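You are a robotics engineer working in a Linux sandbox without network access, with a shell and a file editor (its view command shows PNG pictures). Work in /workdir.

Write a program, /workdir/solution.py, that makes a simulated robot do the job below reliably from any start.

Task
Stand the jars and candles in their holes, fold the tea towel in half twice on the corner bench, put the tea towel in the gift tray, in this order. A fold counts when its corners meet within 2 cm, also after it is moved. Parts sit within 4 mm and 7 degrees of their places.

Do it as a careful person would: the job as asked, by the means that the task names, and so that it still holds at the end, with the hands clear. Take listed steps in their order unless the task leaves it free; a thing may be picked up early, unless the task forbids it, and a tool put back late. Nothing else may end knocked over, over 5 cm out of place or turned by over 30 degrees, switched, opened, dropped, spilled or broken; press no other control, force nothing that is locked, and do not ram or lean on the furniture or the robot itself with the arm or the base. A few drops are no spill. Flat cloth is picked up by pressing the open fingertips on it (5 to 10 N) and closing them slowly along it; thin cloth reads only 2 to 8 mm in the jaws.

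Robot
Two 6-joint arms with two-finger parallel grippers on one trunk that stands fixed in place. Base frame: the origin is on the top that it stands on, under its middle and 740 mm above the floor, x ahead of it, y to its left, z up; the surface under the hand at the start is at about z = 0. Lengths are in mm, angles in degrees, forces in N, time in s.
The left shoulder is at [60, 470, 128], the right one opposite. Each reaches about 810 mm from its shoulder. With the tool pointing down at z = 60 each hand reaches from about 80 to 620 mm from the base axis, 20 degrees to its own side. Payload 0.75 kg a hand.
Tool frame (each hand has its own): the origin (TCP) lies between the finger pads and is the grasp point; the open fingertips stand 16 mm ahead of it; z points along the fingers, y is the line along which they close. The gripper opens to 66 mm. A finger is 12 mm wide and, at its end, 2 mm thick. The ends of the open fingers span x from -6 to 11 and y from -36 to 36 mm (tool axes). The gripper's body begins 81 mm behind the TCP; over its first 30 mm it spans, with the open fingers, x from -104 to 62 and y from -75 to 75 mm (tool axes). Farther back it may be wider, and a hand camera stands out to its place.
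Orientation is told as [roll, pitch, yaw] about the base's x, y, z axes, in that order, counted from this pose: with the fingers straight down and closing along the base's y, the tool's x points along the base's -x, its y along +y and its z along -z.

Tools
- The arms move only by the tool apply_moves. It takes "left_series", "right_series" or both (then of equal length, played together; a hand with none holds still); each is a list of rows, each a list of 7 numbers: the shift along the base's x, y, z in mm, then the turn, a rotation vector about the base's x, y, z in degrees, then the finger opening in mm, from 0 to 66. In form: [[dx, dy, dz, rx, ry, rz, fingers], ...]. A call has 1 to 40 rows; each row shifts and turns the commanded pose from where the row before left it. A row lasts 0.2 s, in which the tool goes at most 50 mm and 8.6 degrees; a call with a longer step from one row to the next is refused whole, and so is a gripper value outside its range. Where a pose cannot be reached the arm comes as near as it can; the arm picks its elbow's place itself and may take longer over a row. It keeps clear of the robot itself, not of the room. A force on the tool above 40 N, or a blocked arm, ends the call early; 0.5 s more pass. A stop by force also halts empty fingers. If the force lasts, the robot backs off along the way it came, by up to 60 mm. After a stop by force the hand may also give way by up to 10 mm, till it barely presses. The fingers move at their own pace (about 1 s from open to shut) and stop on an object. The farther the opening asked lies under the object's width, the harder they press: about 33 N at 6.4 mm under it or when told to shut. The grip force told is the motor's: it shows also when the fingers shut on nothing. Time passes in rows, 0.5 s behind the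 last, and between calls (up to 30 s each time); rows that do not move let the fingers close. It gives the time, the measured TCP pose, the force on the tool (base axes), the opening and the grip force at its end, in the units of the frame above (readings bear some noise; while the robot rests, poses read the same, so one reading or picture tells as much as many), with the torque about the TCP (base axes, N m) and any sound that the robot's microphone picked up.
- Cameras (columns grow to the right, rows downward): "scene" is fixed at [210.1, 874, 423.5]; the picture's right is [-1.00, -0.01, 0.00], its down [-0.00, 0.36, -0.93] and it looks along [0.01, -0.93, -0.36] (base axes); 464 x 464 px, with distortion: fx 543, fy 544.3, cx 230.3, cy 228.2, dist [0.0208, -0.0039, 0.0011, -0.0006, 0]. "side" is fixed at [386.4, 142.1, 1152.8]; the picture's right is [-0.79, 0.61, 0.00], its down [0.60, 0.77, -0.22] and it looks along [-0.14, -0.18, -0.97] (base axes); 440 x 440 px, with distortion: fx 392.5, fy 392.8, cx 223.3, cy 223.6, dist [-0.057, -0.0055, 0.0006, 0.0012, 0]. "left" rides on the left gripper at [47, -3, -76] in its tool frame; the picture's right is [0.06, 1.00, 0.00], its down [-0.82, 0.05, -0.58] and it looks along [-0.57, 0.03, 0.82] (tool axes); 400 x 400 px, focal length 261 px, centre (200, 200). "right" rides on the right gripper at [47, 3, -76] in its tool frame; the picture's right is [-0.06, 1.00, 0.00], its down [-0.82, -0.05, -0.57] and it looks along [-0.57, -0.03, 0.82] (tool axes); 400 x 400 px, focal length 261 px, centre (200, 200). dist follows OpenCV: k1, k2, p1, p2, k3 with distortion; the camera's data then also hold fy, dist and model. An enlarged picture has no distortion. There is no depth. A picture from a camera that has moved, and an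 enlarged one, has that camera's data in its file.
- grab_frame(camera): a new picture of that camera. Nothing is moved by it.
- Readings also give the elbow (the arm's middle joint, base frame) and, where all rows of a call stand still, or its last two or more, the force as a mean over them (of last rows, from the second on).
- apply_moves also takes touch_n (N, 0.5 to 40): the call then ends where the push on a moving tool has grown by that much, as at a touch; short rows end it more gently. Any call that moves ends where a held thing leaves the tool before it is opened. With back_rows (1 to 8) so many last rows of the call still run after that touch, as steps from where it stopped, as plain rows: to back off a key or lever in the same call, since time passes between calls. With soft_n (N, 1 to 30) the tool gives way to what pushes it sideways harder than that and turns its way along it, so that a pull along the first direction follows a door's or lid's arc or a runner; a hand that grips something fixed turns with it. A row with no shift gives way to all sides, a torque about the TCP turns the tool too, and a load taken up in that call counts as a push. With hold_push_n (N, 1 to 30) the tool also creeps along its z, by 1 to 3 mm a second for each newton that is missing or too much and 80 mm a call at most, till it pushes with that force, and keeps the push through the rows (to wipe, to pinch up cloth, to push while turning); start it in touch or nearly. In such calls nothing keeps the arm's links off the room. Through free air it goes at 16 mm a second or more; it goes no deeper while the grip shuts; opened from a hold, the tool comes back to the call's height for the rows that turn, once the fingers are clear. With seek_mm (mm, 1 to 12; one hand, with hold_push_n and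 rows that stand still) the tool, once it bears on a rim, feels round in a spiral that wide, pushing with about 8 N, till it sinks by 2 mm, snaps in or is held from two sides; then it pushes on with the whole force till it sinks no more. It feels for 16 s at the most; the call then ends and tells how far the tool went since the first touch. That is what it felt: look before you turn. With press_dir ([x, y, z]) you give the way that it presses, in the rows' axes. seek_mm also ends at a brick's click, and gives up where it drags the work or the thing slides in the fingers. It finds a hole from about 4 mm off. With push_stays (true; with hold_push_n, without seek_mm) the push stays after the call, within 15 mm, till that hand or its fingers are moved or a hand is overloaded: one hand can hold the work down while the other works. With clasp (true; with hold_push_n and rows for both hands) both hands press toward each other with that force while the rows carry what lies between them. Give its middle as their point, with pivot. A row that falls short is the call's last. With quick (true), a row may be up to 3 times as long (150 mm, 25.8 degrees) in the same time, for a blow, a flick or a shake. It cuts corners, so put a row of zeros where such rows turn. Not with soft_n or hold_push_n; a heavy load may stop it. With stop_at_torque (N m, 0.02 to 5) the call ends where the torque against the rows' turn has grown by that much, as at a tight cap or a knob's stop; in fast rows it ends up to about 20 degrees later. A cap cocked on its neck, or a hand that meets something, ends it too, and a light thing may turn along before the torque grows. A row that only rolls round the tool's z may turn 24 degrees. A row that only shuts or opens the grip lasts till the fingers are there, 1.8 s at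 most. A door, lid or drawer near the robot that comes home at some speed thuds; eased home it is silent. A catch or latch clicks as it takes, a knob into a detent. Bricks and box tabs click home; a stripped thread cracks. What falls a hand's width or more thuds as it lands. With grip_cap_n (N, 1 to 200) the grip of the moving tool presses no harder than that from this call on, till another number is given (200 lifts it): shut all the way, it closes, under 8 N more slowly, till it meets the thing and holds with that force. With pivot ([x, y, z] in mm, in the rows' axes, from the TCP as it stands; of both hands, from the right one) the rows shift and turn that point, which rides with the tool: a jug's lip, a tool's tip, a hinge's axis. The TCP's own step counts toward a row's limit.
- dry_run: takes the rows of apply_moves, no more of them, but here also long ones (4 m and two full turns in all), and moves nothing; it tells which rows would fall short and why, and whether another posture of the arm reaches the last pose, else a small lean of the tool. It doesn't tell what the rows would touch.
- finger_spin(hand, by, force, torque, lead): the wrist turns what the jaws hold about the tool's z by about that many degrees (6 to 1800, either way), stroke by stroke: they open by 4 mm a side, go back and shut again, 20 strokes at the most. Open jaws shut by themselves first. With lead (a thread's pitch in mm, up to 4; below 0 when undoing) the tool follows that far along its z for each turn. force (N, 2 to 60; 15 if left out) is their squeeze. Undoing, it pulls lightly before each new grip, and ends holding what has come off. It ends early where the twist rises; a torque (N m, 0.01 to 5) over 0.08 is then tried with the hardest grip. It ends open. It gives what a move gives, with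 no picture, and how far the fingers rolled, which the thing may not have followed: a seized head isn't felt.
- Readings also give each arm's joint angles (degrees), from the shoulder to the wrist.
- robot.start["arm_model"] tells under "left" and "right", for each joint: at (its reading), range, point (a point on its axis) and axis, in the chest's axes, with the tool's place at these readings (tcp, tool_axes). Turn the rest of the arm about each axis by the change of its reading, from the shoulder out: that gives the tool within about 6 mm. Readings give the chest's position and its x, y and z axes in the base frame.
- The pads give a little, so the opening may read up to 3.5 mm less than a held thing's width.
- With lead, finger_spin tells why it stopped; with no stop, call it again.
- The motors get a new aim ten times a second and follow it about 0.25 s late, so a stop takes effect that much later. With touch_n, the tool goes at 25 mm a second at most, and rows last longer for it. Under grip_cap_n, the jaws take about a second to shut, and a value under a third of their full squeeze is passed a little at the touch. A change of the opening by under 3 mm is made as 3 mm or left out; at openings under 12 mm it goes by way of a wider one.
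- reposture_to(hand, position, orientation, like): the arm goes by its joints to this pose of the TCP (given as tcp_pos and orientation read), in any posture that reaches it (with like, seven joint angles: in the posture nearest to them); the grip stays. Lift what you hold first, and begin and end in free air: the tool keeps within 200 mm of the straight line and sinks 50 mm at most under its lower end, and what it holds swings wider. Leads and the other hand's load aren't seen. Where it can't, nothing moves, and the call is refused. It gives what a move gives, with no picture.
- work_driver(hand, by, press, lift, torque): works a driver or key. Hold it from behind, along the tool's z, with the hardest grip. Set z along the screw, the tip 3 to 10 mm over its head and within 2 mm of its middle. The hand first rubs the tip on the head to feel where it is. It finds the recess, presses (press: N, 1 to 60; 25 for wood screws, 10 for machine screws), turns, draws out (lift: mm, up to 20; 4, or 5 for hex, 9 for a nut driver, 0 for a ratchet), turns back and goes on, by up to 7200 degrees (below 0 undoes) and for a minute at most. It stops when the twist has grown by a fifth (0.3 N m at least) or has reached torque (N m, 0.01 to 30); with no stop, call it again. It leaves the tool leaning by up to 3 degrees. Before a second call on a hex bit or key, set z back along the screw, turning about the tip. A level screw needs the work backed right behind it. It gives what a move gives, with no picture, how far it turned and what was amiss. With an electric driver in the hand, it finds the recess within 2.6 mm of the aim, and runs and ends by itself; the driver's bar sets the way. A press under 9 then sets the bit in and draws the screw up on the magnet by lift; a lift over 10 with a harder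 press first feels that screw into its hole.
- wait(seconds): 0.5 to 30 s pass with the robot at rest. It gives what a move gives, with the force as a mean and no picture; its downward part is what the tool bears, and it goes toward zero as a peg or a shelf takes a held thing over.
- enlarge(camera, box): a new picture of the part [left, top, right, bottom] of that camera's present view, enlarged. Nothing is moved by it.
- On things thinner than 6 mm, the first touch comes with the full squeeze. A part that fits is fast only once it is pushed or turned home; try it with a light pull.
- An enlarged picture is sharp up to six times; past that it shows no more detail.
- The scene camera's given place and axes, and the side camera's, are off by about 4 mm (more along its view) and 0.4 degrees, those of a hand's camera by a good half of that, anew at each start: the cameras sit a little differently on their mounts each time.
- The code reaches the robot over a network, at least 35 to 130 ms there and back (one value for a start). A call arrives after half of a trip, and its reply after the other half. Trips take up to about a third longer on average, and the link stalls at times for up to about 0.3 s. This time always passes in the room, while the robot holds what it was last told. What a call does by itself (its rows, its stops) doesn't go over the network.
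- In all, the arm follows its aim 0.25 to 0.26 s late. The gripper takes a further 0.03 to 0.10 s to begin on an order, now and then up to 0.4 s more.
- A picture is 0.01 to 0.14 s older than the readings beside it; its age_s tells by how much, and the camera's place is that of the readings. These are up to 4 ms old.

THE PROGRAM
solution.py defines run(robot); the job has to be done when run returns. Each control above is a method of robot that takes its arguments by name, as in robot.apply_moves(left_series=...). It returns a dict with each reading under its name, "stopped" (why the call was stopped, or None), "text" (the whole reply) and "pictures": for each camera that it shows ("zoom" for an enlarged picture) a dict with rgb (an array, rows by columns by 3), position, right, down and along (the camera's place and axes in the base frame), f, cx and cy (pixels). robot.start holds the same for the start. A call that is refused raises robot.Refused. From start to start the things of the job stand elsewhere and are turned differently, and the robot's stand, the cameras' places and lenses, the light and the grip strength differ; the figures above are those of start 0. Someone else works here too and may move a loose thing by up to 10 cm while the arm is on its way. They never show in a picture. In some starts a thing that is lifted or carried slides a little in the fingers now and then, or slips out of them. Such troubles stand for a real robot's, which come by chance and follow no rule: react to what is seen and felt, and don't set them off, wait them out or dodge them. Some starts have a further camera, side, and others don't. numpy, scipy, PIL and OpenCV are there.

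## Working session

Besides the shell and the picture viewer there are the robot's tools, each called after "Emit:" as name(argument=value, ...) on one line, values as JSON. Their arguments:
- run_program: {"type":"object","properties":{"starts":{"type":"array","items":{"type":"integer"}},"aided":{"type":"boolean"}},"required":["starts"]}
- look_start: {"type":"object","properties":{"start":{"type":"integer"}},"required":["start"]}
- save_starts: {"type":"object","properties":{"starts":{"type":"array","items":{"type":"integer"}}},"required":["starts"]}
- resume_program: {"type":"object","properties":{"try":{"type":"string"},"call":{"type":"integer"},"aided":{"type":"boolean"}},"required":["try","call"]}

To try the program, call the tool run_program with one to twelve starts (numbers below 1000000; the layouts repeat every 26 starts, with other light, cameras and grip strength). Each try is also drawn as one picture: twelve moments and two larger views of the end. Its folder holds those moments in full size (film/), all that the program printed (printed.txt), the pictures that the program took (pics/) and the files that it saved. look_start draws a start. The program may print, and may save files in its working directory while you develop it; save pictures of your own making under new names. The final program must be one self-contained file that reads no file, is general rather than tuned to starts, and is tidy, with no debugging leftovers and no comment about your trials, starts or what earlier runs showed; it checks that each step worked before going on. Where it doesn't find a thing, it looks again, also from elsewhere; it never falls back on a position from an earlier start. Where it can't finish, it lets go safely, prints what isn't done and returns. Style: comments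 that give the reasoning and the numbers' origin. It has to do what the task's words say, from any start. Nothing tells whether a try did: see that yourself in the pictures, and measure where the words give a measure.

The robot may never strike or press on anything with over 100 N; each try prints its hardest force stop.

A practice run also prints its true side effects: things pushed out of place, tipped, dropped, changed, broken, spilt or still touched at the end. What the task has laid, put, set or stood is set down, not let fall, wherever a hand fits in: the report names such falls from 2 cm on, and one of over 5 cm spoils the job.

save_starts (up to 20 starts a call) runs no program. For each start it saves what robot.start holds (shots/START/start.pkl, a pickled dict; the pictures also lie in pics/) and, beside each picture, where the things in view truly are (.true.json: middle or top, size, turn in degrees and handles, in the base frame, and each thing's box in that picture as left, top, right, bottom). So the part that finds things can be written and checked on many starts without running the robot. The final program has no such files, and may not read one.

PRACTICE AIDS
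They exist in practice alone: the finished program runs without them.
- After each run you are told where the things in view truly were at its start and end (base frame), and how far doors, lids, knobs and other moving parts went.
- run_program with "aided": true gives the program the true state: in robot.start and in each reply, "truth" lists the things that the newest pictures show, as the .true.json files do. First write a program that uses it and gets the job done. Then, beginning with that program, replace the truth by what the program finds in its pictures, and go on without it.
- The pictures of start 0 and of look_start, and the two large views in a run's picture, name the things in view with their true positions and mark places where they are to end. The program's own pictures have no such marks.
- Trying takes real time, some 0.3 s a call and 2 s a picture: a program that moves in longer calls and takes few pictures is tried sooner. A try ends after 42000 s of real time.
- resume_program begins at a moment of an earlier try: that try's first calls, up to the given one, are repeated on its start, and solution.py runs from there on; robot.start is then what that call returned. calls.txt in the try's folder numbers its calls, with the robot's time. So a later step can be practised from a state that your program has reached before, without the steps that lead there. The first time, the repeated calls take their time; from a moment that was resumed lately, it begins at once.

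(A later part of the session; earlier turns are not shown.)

Emit:
run_program(starts=[0,1,2,4,5,6,10,16], aided=true)

```text
start 0: the program ran to its end; ended at 667 s after 398 calls; force stops 0; side effects: none; picture: runs/102_start0/film.png
truly, at the start (base frame, mm): gift tray middle [329.0, -428.0, 12.0], turned -6.0 degrees; jam jar middle [237.0, 359.0, 33.0], turned 2.0 degrees; jam jar middle [353.0, 343.0, 33.0], turned -19.0 degrees; jam jar middle [413.0, 343.0, 33.0], turned -90.0 degrees; beeswax candle middle [256.0, 276.0, 41.0], turned -90.0 degrees; beeswax candle middle [314.0, 279.0, 41.0], turned 149.0 degrees; beeswax candle middle [393.0, 272.0, 41.0], turned -135.0 degrees; tea towel middle [373.0, 5.0, 21.0], its own corners [[387.0, 120.0, 2.0], [318.0, -9.0, 1.0], [394.0, -110.0, 1.0], [404.0, 79.0, 1.0]], 24% lying open; corner bench top [300.0, -22.0, 0.0], turned -90.0 degrees; gift tray top [323.0, -484.0, 6.0], turned -6.0 degrees; plywood goods board middle [330.0, 312.0, 5.0], turned -90.0 degrees; green t-shirt middle [379.0, 510.0, 35.0], its own corners (two of the hem, then the upper outer ends) [[281.0, 488.0, 2.0], [371.0, 475.0, 1.0], [450.0, 439.0, 1.0], [344.0, 608.0, 1.0]], the middle of its top edge [476.0, 549.0, 8.0], 22% lying open
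truly, at the end (base frame, mm): gift tray middle [333.0, -427.0, 12.0], turned -6.0 degrees; jam jar middle [421.0, -314.0, 33.0], turned 176.0 degrees; jam jar middle [272.0, -298.0, 33.0], turned -107.0 degrees; jam jar middle [347.0, -306.0, 33.0], turned -176.0 degrees; beeswax candle middle [266.0, -357.0, 41.0], turned -176.0 degrees; beeswax candle middle [340.0, -366.0, 41.0], turned 54.0 degrees; beeswax candle middle [414.0, -374.0, 41.0], turned 120.0 degrees; tea towel middle [334.0, -477.0, 15.0], its own corners [[273.0, -391.0, 8.0], [259.0, -407.0, 21.0], [318.0, -426.0, 8.0], [305.0, -419.0, 7.0]], 24% lying open; corner bench top [300.0, -22.0, 0.0], turned -90.0 degrees; gift tray top [327.0, -484.0, 6.0], turned -6.0 degrees; plywood goods board middle [328.0, 313.0, 5.0], turned -90.0 degrees; green t-shirt middle [379.0, 510.0, 35.0], its own corners (two of the hem, then the upper outer ends) [[281.0, 488.0, 2.0], [371.0, 475.0, 1.0], [450.0, 439.0, 1.0], [344.0, 608.0, 1.0]], the middle of its top edge [476.0, 549.0, 8.0], 22% lying open

start 1: the program ran to its end; ended at 892 s after 500 calls; force stops 0; side effects: none; picture: runs/102_start1/film.png
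truly, at the start (base frame, mm): gift tray middle [327.0, -310.0, 12.0], turned 66.0 degrees; jam jar middle [305.0, 277.0, 33.0], turned 35.0 degrees; jam jar middle [393.0, 274.0, 33.0], turned -91.0 degrees; jam jar middle [467.0, 272.0, 33.0], turned -91.0 degrees; beeswax candle middle [318.0, 208.0, 41.0], turned -91.0 degrees; beeswax candle middle [392.0, 206.0, 41.0], turned -91.0 degrees; beeswax candle middle [433.0, 204.0, 41.0], turned 0.0 degrees; tea towel middle [436.0, -23.0, 23.0], its own corners [[453.0, 91.0, 2.0], [379.0, -39.0, 2.0], [410.0, -142.0, 1.0], [511.0, 25.0, 1.0]], 23% lying open; corner bench top [350.0, -72.0, 0.0], turned -90.0 degrees; gift tray top [379.0, -333.0, 6.0], turned 66.0 degrees; plywood goods board middle [393.0, 242.0, 5.0], turned -91.0 degrees; green t-shirt middle [429.0, 460.0, 35.0], its own corners (two of the hem, then the upper outer ends) [[331.0, 438.0, 2.0], [421.0, 425.0, 1.0], [500.0, 389.0, 1.0], [394.0, 558.0, 1.0]], the middle of its top edge [526.0, 499.0, 8.0], 22% lying open
truly, at the end (base frame, mm): gift tray middle [319.0, -323.0, 12.0], turned 69.0 degrees; jam jar middle [178.0, -351.0, 33.0], turned -54.0 degrees; jam jar middle [232.0, -210.0, 33.0], turned -167.0 degrees; jam jar middle [205.0, -280.0, 33.0], turned 177.0 degrees; beeswax candle middle [235.0, -372.0, 41.0], turned 172.0 degrees; beeswax candle middle [261.0, -302.0, 41.0], turned 130.0 degrees; beeswax candle middle [287.0, -231.0, 41.0], turned -104.0 degrees; tea towel middle [356.0, -303.0, 21.0], its own corners [[464.0, -277.0, 8.0], [440.0, -277.0, 16.0], [375.0, -214.0, 26.0], [332.0, -174.0, 26.0]], 29% lying open; corner bench top [350.0, -72.0, 0.0], turned -90.0 degrees; gift tray top [372.0, -343.0,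 6.0], turned 69.0 degrees; green t-shirt middle [429.0, 460.0, 35.0], its own corners (two of the hem, then the upper outer ends) [[331.0, 438.0, 2.0], [421.0, 425.0, 1.0], [500.0, 389.0, 1.0], [394.0, 558.0, 1.0]], the middle of its top edge [526.0, 499.0, 8.0], 22% lying open; plywood goods board middle [393.0, 242.0, 5.0], turned -91.0 degrees

start 2: the program ran to its end; ended at 720 s after 414 calls; force stops 0; side effects: none; picture: runs/102_start2/film.png
truly, at the start (base frame, mm): gift tray middle [317.0, -305.0, 12.0], turned -74.0 degrees; jam jar middle [256.0, 394.0, 33.0], turned -90.0 degrees; jam jar middle [330.0, 394.0, 33.0], turned -90.0 degrees; jam jar middle [404.0, 394.0, 33.0], turned -90.0 degrees; beeswax candle middle [256.0, 326.0, 41.0], turned -90.0 degrees; beeswax candle middle [352.0, 326.0, 41.0], turned -94.0 degrees; beeswax candle middle [404.0, 326.0, 41.0], turned -90.0 degrees; tea towel middle [339.0, 25.0, 21.0], its own corners [[338.0, 142.0, 2.0], [279.0, 7.0, 2.0], [370.0, -80.0, 1.0], [404.0, 107.0, 1.0]], 23% lying open; corner bench top [300.0, 28.0, 0.0], turned -90.0 degrees; gift tray top [262.0, -320.0, 6.0], turned -74.0 degrees; plywood goods board middle [330.0, 362.0, 5.0], turned -90.0 degrees
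truly, at the end (base frame, mm): gift tray middle [438.0, -371.0, 12.0], turned -73.0 degrees; jam jar middle [577.0, -406.0, 33.0], turned 113.0 degrees; jam jar middle [532.0, -264.0, 33.0], turned 154.0 degrees; jam jar middle [554.0, -335.0, 33.0], turned 111.0 degrees; beeswax candle middle [475.0, -282.0, 41.0], turned -172.0 degrees; beeswax candle middle [497.0, -352.0, 41.0], turned 159.0 degrees; beeswax candle middle [520.0, -425.0, 41.0], turned 173.0 degrees; tea towel middle [326.0, 59.0, 8.0], its own corners [[144.0, -68.0, 3.0], [410.0, 83.0, 1.0], [380.0, 176.0, 1.0], [261.0, -2.0, 6.0]], 47% lying open; corner bench top [300.0, 28.0, 0.0], turned -90.0 degrees; gift tray top [383.0, -388.0, 6.0], turned -73.0 degrees; plywood goods board middle [330.0, 362.0, 5.0], turned -90.0 degrees; green t-shirt middle [379.0, 560.0, 35.0], its own corners (two of the hem, then the upper outer ends) [[281.0, 538.0, 2.0], [371.0, 525.0, 1.0], [450.0, 489.0, 1.0], [344.0, 658.0, 1.0]], the middle of its top edge [476.0, 599.0, 8.0], 22% lying open
the tea towel cannot be spread out

start 4: the program ran to its end; ended at 1324 s after 676 calls; force stops 0; side effects: none; picture: runs/102_start4/film.png
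truly, at the start (base frame, mm): gift tray middle [346.0, -276.0, 12.0], turned -30.0 degrees; jam jar middle [306.0, 314.0, 33.0], turned -88.0 degrees; jam jar middle [380.0, 317.0, 33.0], turned -88.0 degrees; jam jar middle [470.0, 308.0, 33.0], turned 18.0 degrees; beeswax candle middle [325.0, 258.0, 41.0], turned -3.0 degrees; beeswax candle middle [382.0, 249.0, 41.0], turned -88.0 degrees; beeswax candle middle [386.0, 195.0, 35.0], turned 107.0 degrees; tea towel middle [403.0, -7.0, 23.0], its own corners [[418.0, 100.0, 2.0], [356.0, -30.0, 1.0], [433.0, -119.0, 1.0], [487.0, 58.0, 1.0]], 24% lying open; corner bench top [350.0, -72.0, 0.0], turned -90.0 degrees; gift tray top [317.0, -325.0, 6.0], turned -30.0 degrees; plywood goods board middle [381.0, 285.0, 5.0], turned -88.0 degrees; green t-shirt middle [429.0, 460.0, 35.0], its own corners (two of the hem, then the upper outer ends) [[331.0, 438.0, 2.0], [421.0, 425.0, 1.0], [500.0, 389.0, 1.0], [394.0, 558.0, 1.0]], the middle of its top edge [526.0, 499.0, 8.0], 22% lying open
truly, at the end (base frame, mm): gift tray middle [400.0, -371.0, 12.0], turned -29.0 degrees; jam jar middle [460.0, -265.0, 33.0], turned 155.0 degrees; jam jar middle [525.0, -301.0, 33.0], turned 168.0 degrees; jam jar middle [394.0, -228.0, 33.0], turned -73.0 degrees; beeswax candle middle [365.0, -280.0, 41.0], turned -88.0 degrees; beeswax candle middle [430.0, -317.0, 41.0], turned -164.0 degrees; beeswax candle middle [496.0, -353.0, 41.0], turned 19.0 degrees; tea towel middle [385.0, 10.0, 4.0], its own corners [[441.0, -109.0, 3.0], [235.0, -108.0, 1.0], [211.0, 143.0, 10.0], [468.0, 142.0, 5.0]], 74% lying open; corner bench top [350.0, -72.0, 0.0], turned -90.0 degrees; gift tray top [373.0, -421.0, 6.0],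 turned -29.0 degrees; plywood goods board middle [381.0, 285.0, 5.0], turned -88.0 degrees; green t-shirt middle [429.0, 460.0, 35.0], its own corners (two of the hem, then the upper outer ends) [[331.0, 438.0, 2.0], [421.0, 425.0, 1.0], [500.0, 389.0, 1.0], [394.0, 558.0, 1.0]], the middle of its top edge [526.0, 499.0, 8.0], 22% lying open
the tea towel cannot be spread out

start 5: the program ran to its end; ended at 684 s after 415 calls; force stops 0; side effects: none; picture: runs/102_start5/film.png
truly, at the start (base frame, mm): gift tray middle [332.0, -246.0, 12.0], turned 50.0 degrees; jam jar middle [248.0, 337.0, 33.0], turned -123.0 degrees; jam jar middle [350.0, 320.0, 33.0], turned 88.0 degrees; jam jar middle [422.0, 322.0, 33.0], turned -49.0 degrees; beeswax candle middle [256.0, 276.0, 41.0], turned -90.0 degrees; beeswax candle middle [337.0, 268.0, 41.0], turned 77.0 degrees; beeswax candle middle [423.0, 258.0, 41.0], turned 64.0 degrees; tea towel middle [371.0, -17.0, 23.0], its own corners [[382.0, 89.0, 2.0], [315.0, -38.0, 1.0], [377.0, -139.0, 25.0], [457.0, 47.0, 1.0]], 22% lying open; corner bench top [300.0, -22.0, 0.0], turned -90.0 degrees; gift tray top [376.0, -283.0, 6.0], turned 50.0 degrees; plywood goods board middle [330.0, 312.0, 5.0], turned -90.0 degrees; green t-shirt middle [379.0, 510.0, 35.0], its own corners (two of the hem, then the upper outer ends) [[281.0, 488.0, 2.0], [371.0, 475.0, 1.0], [450.0, 439.0, 1.0], [344.0, 608.0, 1.0]], the middle of its top edge [476.0, 549.0, 8.0], 22% lying open
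truly, at the end (base frame, mm): gift tray middle [322.0, -261.0, 12.0], turned 52.0 degrees; jam jar middle [179.0, -244.0, 33.0], turned 164.0 degrees; jam jar middle [273.0, -127.0, 33.0], turned 40.0 degrees; jam jar middle [226.0, -186.0, 33.0], turned -133.0 degrees; beeswax candle middle [227.0, -282.0, 41.0], turned 159.0 degrees; beeswax candle middle [320.0, -164.0, 41.0], turned -55.0 degrees; beeswax candle middle [273.0, -223.0, 41.0], turned -56.0 degrees; tea towel middle [358.0, -291.0, 15.0], its own corners [[469.0, -258.0, 7.0], [445.0, -258.0, 14.0], [414.0, -265.0, 8.0], [418.0, -261.0, 11.0]], 26% lying open; corner bench top [300.0, -22.0, 0.0], turned -90.0 degrees; gift tray top [366.0, -296.0, 6.0], turned 52.0 degrees; plywood goods board middle [330.0, 312.0, 5.0], turned -90.0 degrees; green t-shirt middle [379.0, 510.0, 35.0], its own corners (two of the hem, then the upper outer ends) [[281.0, 488.0, 2.0], [371.0, 475.0, 1.0], [450.0, 439.0, 1.0], [344.0, 608.0, 1.0]], the middle of its top edge [476.0, 549.0, 8.0], 22% lying open

start 6: the program ran to its end; ended at 681 s after 396 calls; force stops 0; side effects: none; picture: runs/102_start6/film.png
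truly, at the start (base frame, mm): gift tray middle [379.0, -396.0, 12.0], turned -59.0 degrees; jam jar middle [305.0, 254.0, 33.0], turned 93.0 degrees; jam jar middle [442.0, 213.0, 33.0], turned 79.0 degrees; jam jar middle [467.0, 306.0, 33.0], turned -73.0 degrees; beeswax candle middle [336.0, 207.0, 41.0], turned -10.0 degrees; beeswax candle middle [387.0, 246.0, 41.0], turned 18.0 degrees; beeswax candle middle [513.0, 203.0, 35.0], turned -1.0 degrees; tea towel middle [399.0, -33.0, 23.0], its own corners [[426.0, 79.0, 2.0], [348.0, -48.0, 1.0], [391.0, -160.0, 1.0], [483.0, 32.0, 1.0]], 22% lying open; corner bench top [350.0, -72.0, 0.0], turned -90.0 degrees; gift tray top [331.0, -425.0, 6.0], turned -59.0 degrees; plywood goods board middle [380.0, 262.0, 5.0], turned -90.0 degrees; green t-shirt middle [429.0, 460.0, 35.0], its own corners (two of the hem, then the upper outer ends) [[331.0, 438.0, 2.0], [421.0, 425.0, 1.0], [500.0, 389.0, 1.0], [394.0, 558.0, 1.0]], the middle of its top edge [526.0, 499.0, 8.0], 22% lying open
truly, at the end (base frame, mm): gift tray middle [398.0, -382.0, 12.0], turned -59.0 degrees; jam jar middle [464.0, -255.0, 33.0], turned 9.0 degrees; jam jar middle [541.0, -383.0, 33.0], turned -67.0 degrees; jam jar middle [502.0, -319.0, 33.0], turned 131.0 degrees; beeswax candle middle [451.0, -350.0, 41.0], turned -136.0 degrees; beeswax candle middle [490.0, -414.0, 41.0], turned -99.0 degrees; beeswax candle middle [413.0, -286.0, 41.0], turned -97.0 degrees; tea towel middle [375.0, -430.0, 23.0], its own corners [[340.0, -501.0, 7.0], [373.0, -496.0, 7.0], [415.0, -548.0, 1.0], [414.0, -539.0, 7.0]], 28% lying open; corner bench top [350.0, -72.0, 0.0], turned -90.0 degrees; gift tray top [349.0, -411.0, 6.0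], turned -59.0 degrees; plywood goods board middle [380.0, 261.0, 5.0], turned -90.0 degrees; green t-shirt middle [429.0, 460.0, 35.0], its own corners (two of the hem, then the upper outer ends) [[331.0, 438.0, 2.0], [421.0, 425.0, 1.0], [500.0, 389.0, 1.0], [394.0, 558.0, 1.0]], the middle of its top edge [526.0, 499.0, 8.0], 22% lying open

start 10: the program ran to its end; ended at 853 s after 485 calls; force stops 0; side effects: none; picture: runs/102_start10/film.png
truly, at the start (base frame, mm): gift tray middle [358.0, -174.0, 12.0], turned 144.0 degrees; jam jar middle [310.0, 367.0, 33.0], turned -83.0 degrees; jam jar middle [384.0, 376.0, 33.0], turned -83.0 degrees; jam jar middle [458.0, 396.0, 33.0], turned 84.0 degrees; beeswax candle middle [355.0, 316.0, 41.0], turned -87.0 degrees; beeswax candle middle [416.0, 328.0, 41.0], turned 104.0 degrees; beeswax candle middle [496.0, 300.0, 41.0], turned 111.0 degrees; tea towel middle [421.0, 91.0, 24.0], its own corners [[440.0, 201.0, 1.0], [372.0, 74.0, 3.0], [413.0, -22.0, 1.0], [511.0, 130.0, 22.0]], 18% lying open; corner bench top [350.0, 28.0, 0.0], turned -90.0 degrees; gift tray top [391.0, -128.0, 6.0], turned 144.0 degrees; plywood goods board middle [388.0, 344.0, 5.0], turned -83.0 degrees
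truly, at the end (base frame, mm): gift tray middle [387.0, -338.0, 12.0], turned 144.0 degrees; jam jar middle [375.0, -480.0, 33.0], turned 160.0 degrees; jam jar middle [315.0, -436.0, 33.0], turned 161.0 degrees; jam jar middle [254.0, -392.0, 33.0], turned 29.0 degrees; beeswax candle middle [350.0, -388.0, 41.0], turned 118.0 degrees; beeswax candle middle [290.0, -344.0, 41.0], turned -1.0 degrees; beeswax candle middle [410.0, -432.0, 41.0], turned -15.0 degrees; tea towel middle [334.0, 104.0, 2.0], its own corners [[247.0, 248.0, 1.0], [253.0, 238.0, 3.0], [497.0, 128.0, 3.0], [489.0, 129.0, 1.0]], 51% lying open; corner bench top [350.0, 28.0, 0.0], turned -90.0 degrees; gift tray top [420.0, -292.0, 6.0], turned 144.0 degrees; plywood goods board middle [388.0, 344.0, 5.0], turned -83.0 degrees; green t-shirt middle [428.0, 560.0, 35.0], its own corners (two of the hem, then the upper outer ends) [[331.0, 539.0, 2.0], [421.0, 525.0, 1.0], [500.0, 489.0, 1.0], [394.0, 658.0, 1.0]], the middle of its top edge [526.0, 599.0, 8.0], 22% lying open
bad quarter

start 16: the program ran to its end; ended at 1014 s after 537 calls; force stops 0; side effects: none; picture: runs/102_start16/film.png
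truly, at the start (base frame, mm): gift tray middle [321.0, -162.0, 12.0], turned -94.0 degrees; jam jar middle [277.0, 342.0, 33.0], turned 0.0 degrees; jam jar middle [330.0, 344.0, 33.0], turned -90.0 degrees; jam jar middle [419.0, 352.0, 33.0], turned 56.0 degrees; beeswax candle middle [288.0, 282.0, 41.0], turned -113.0 degrees; beeswax candle middle [347.0, 260.0, 41.0], turned 5.0 degrees; beeswax candle middle [461.0, 228.0, 35.0], turned 69.0 degrees; tea towel middle [380.0, -6.0, 30.0], its own corners [[411.0, 95.0, 2.0], [327.0, -15.0, 1.0], [387.0, -140.0, 25.0], [457.0, 54.0, 1.0]], 22% lying open; corner bench top [300.0, -22.0, 0.0], turned -90.0 degrees; gift tray top [264.0, -158.0, 6.0], turned -94.0 degrees; plywood goods board middle [330.0, 312.0, 5.0], turned -90.0 degrees; green t-shirt middle [379.0, 510.0, 35.0], its own corners (two of the hem, then the upper outer ends) [[281.0, 488.0, 2.0], [371.0, 475.0, 1.0], [450.0, 439.0, 1.0], [344.0, 608.0, 1.0]], the middle of its top edge [476.0, 549.0, 8.0], 22% lying open
truly, at the end (base frame, mm): gift tray middle [449.0, -365.0, 12.0], turned -91.0 degrees; jam jar middle [570.0, -441.0, 33.0], turned -65.0 degrees; jam jar middle [571.0, -366.0, 33.0], turned 149.0 degrees; jam jar middle [571.0, -291.0, 33.0], turned -61.0 degrees; beeswax candle middle [510.0, -440.0, 41.0], turned 130.0 degrees; beeswax candle middle [511.0, -365.0, 41.0], turned -101.0 degrees; beeswax candle middle [512.0, -291.0, 41.0], turned -36.0 degrees; tea towel middle [333.0, 146.0, 11.0], its own corners [[463.0, 175.0, 1.0], [215.0, 173.0, 30.0], [319.0, 94.0, 2.0], [267.0, 103.0, 9.0]], 28% lying open; corner bench top [300.0, -22.0, 0.0], turned -90.0 degrees; gift tray top [392.0, -364.0, 6.0], turned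 -91.0 degrees; plywood goods board middle [330.0, 312.0, 5.0], turned -90.0 degrees; green t-shirt middle [379.0, 510.0, 35.0], its own corners (two of the hem, then the upper outer ends) [[281.0, 488.0, 2.0], [371.0, 475.0, 1.0], [450.0, 439.0, 1.0], [344.0, 608.0, 1.0]], the middle of its top edge [476.0, 549.0, 8.0], 22% lying open
the tea towel cannot be spread out
```

```bash
cd /workdir && cat dev/tail.sh && wc -l src/*.py exp/base.py exp/k5.py && cat exp/k5.py && ls runs 2>/dev/null | tail -3; ls -d *102* */102* 2>/dev/null
```

```text
#!/bin/bash
# tail.sh RUN [starts]: the notes after the parts
r=$1; shift; for d in $(ls -d /workdir/runs/${r}_start* | sort -V); do s=${d##*start}; if [ $# -gt 0 ] && ! echo " $* " | grep -q " $s "; then continue; fi; echo "== $s"; sed -n "/${FROM:-PARTS DONE}/,\$p" $d/notes.txt | sed 's/ open [0-9.]* [0-9.]*$/ &/; s/stopped in row/row/; s/Half([^ ]* e[^ ]* s[^ ]* c[^ ]* ->/->/' | cut -c1-${W:-170}; done
   159 src/10_core.py
    39 src/15_bias.py
   200 src/20_motion.py
   226 src/30_picture.py
   175 src/40_tray.py
   129 src/45_eyes.py
    46 src/50_survey.py
    61 src/52_tray_move.py
   213 src/55_parts_sight.py
   351 src/60_parts.py
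   273 src/70_cloth_sight.py
    55 src/72_stack_sight.py
   135 src/75_site.py
   339 src/80_spread.py
   191 src/85_fold.py
   109 src/88_stow.py
    80 exp/base.py
    22 exp/k5.py
  2803 total
def run(robot):
    try:
        begin(robot)
        _sp=Spreader.spread
        def sp(self):
            y=_sp(self); note('FLAT',short(y),'shear %.1f'%y.shear); keep_site(); return y
        Spreader.spread=sp
        spy(Folder,'stretch','fold_across','fold_over'); spy(Spreader,'hang_out','widen','pull_apart','shake_out')
        for k in range(3):
            if half:=t.fold_once(): break
        else: raise Trouble('no half')
        for k in range(2):
            if t.fold_over(half): break
            half=t.measure_half(half.middle,half.top.angle+90)
        else: raise Trouble('no quarter')
        q=t.measure_quarter(half.top.at(LENGTH/4,WIDTH/4),half.top.angle+90)
        if not q.neat: raise Trouble('bad quarter')
        bay=t.lay_in_bay(t.take_quarter(q))
        t.measure_quarter(e.tray.to_base(BAY_MIDDLE,0),bay.angle-90,RIGHT,12.0)
        pull_tray(b,e,lambda tray:norm((tray.pose-home)[:2])); note('TRAY BACK',home.round(),e.tray.pose.round())
        t.measure_quarter(e.tray.to_base(BAY_MIDDLE,0),bay.angle-90,RIGHT,12.0)
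    except Trouble as x: note('TROUBLE',x); print(x)
102_start4
102_start5
102_start6
runs/102_start0
runs/102_start1
runs/102_start10
runs/102_start16
runs/102_start2
runs/102_start4
runs/102_start5
runs/102_start6
```

```bash
cd /workdir && cat exp/base.py
```

```text
def startno(): return int(os.getcwd().split('start')[-1])
def setup(robot,cal=None):
    global S,b,e,L,R
    S=Spy(robot); b=Body(S); L,R=b.arm[LEFT],b.arm[RIGHT]
    if cal is None:
        e=Eyes(b); survey_arms(b,e); save_cal(); return
    st=pickle.load(open('/workdir/shots/0/start.pkl','rb'))
    e=Eyes.__new__(Eyes); e.body,e.robot=b,S; e.survey=Survey(b); _f=type('F',(),{'start':st}); e.room=Eyes(Body(_f)).room
    e.mount,e.tint,e.survey.covariance,tp,terms=pickle.load(open(f'/workdir/runs/{cal}_start{startno()}/cal.pkl','rb'))[:5]
    e.survey.tray=Tray(tp); S.start=dict(S.start); S.start['pictures']={h:st['pictures'][h] for h in HANDS}
    for h in HANDS: b.arm[h].bias.terms=terms[h]
    save_cal()
def save_cal():
    pickle.dump((e.mount,e.tint,e.survey.covariance,e.tray.pose,{h:b.arm[h].bias.terms for h in HANDS}),open(f'cal.pkl','wb'))
def keep(pic):
    pickle.dump(dict(hand=pic.hand,lens=(pic.lens.place,pic.lens.axes,pic.lens.focal,pic.lens.centre),tool=pic.tool,opening=b.arm[pic.hand].opening,tint=pic.tint,truth=S.truth),open(f'k{S.np:03d}.pkl','wb')); pic.n=S.np; return pic
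_look=Eyes.look
Eyes.look=lambda self,*a,**k: keep(_look(self,*a,**k))
def note(*a):
    with open('notes.txt','a') as f: print(f'#{S.n} t{S.clock:.0f}',*a,file=f)
def truth_line():
    try: C=S.corners()
    except Exception: return ''
    return ' '.join('(%d,%d,%d)'%tuple(c) for c in C)+' gaps '+str([int(norm(C[i]-C[j])) for i,j in((0,1),(3,2),(0,3),(1,2),(0,2),(1,3))])
_clook=ClothHands.look
def clook(self,*a,**k):
    c=_clook(self,*a,**k); note('LOOK',[p.n for p in c.pictures],truth_line()); return c
ClothHands.look=clook
def short(v):
    if isinstance(v,dict): return '{'+', '.join(f'{str(k)[0]}:{short(x)}' for k,x in v.items())+'}'
    if isinstance(v,(list,tuple)): return '['+short(v[0])+('..' if len(v)>2 else ',')+short(v[-1])+']' if len(v)>1 else '['+''.join(map(short,v))+']'
    if isinstance(v,np.ndarray): return '' if v.ndim>1 else '('+','.join('%.0f'%x for x in v)+')' if v.ndim else '%.1f'%v
    if isinstance(v,float): return '%.1f'%v
    if isinstance(v,Corner): return f'C{v.side}{short(v.at(0))}L{v.length:.0f}'
    if isinstance(v,Half): return 'Half'+short(v.middle)+'a%.0f '%v.top.angle+' '.join(k[0]+'%.0f/%.0f'%(getattr(v,k)[1],getattr(v,k)[-1]) for k in ('end_gap','side_gap','crease'))
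    if isinstance(v,Part): return v.kind+short(v.middle)+('L%.0f'%heading(v.axis) if v.lying else '')
    if isinstance(v,Layer): return f'Layer{short(v.origin)}a{v.angle:.1f}n{len(v.own)}'
    return str(v) if isinstance(v,(int,str,bool,np.bool_,type(None))) else type(v).__name__
def spy(cls,*names):
    for name in names:
        def make(f,name=name):
            def g(self,*a,**k):
                r=f(self,*a,**k); note(name,*map(short,a),'->',short(r),'open',L.opening,R.opening); return r
            return g
        setattr(cls,name,make(getattr(cls,name)))
_apply=Body.apply
def apply_(self,*a,**k):
    r=_apply(self,*a,**k)
    if r: note('STOP',r[:90])
    return r
Body.apply=apply_
_mh=Folder.measure_half
def mh(self,*a):
    r=_mh(self,*a); note('HALF',[S.np],short(r),truth_line()); return r
Folder.measure_half=mh
spy(Goods,'stand_up','wick_up','inspect')
spy(Packer,'take_quarter','lay_in_bay')
_mq=Packer.measure_quarter
def mq(self,*a):
    r=_mq(self,*a); note('QUARTER',[S.np],r and (short(r.middle),int(r.angle),int(r.width),int(r.length),round(r.fill,2)),truth_line()); return r
Packer.measure_quarter=mq
_bw=Site.best_ways
def bw(self,*a):
    r=_bw(self,*a)
    if r[1]>0.5: note('SHORT',list(a[0]),'%.0f'%r[1],[(int(joint_margin(h,*p[0])),int(min(self.room(h,q,a[1]) for q in p))) for h,p in r[0].items()])
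    return r
Site.best_ways=bw
def keep_site(): save_cal(); pickle.dump(t.site.from_board,open('site.pkl','wb'))
def begin(robot,cal=None):
    global t,g
    setup(robot,cal); t=Packer(b,e); g=Goods(b,e,t.site)
    if cal: t.site.from_board=pickle.load(open(f'/workdir/runs/{cal}_start{startno()}/site.pkl','rb')); t.site.board=t.site.from_board<0; t.lane_middle,t.lane_angle,t.lane_gap=t.site.lane(); keep_site(); return
    p=g.view(*BOARD_VIEWS[0]); t.site.notice(p); t.site.loose_parts=standing_parts(p); t.lane_middle,t.lane_angle,t.lane_gap=t.site.lane()
    note('GAP',t.lane_gap)
    global home; home=e.tray.pose.copy(); make_room(b,e,min(-200,t.site.board_edge-420)); note('TRAY',home,e.tray.pose,t.site.board_edge)
    cloth=t.clear_tray(); g.choose_handover(lambda q:np.minimum(t.room(q),cloth.distance(q))); note('HANDOVER',g.handover)
    try: g.stand_all()
    except Trouble as x: note('TROUBLE',x)
    t.survey(); note('PARTS DONE; GAP',t.lane_gap)
    keep_site()
```

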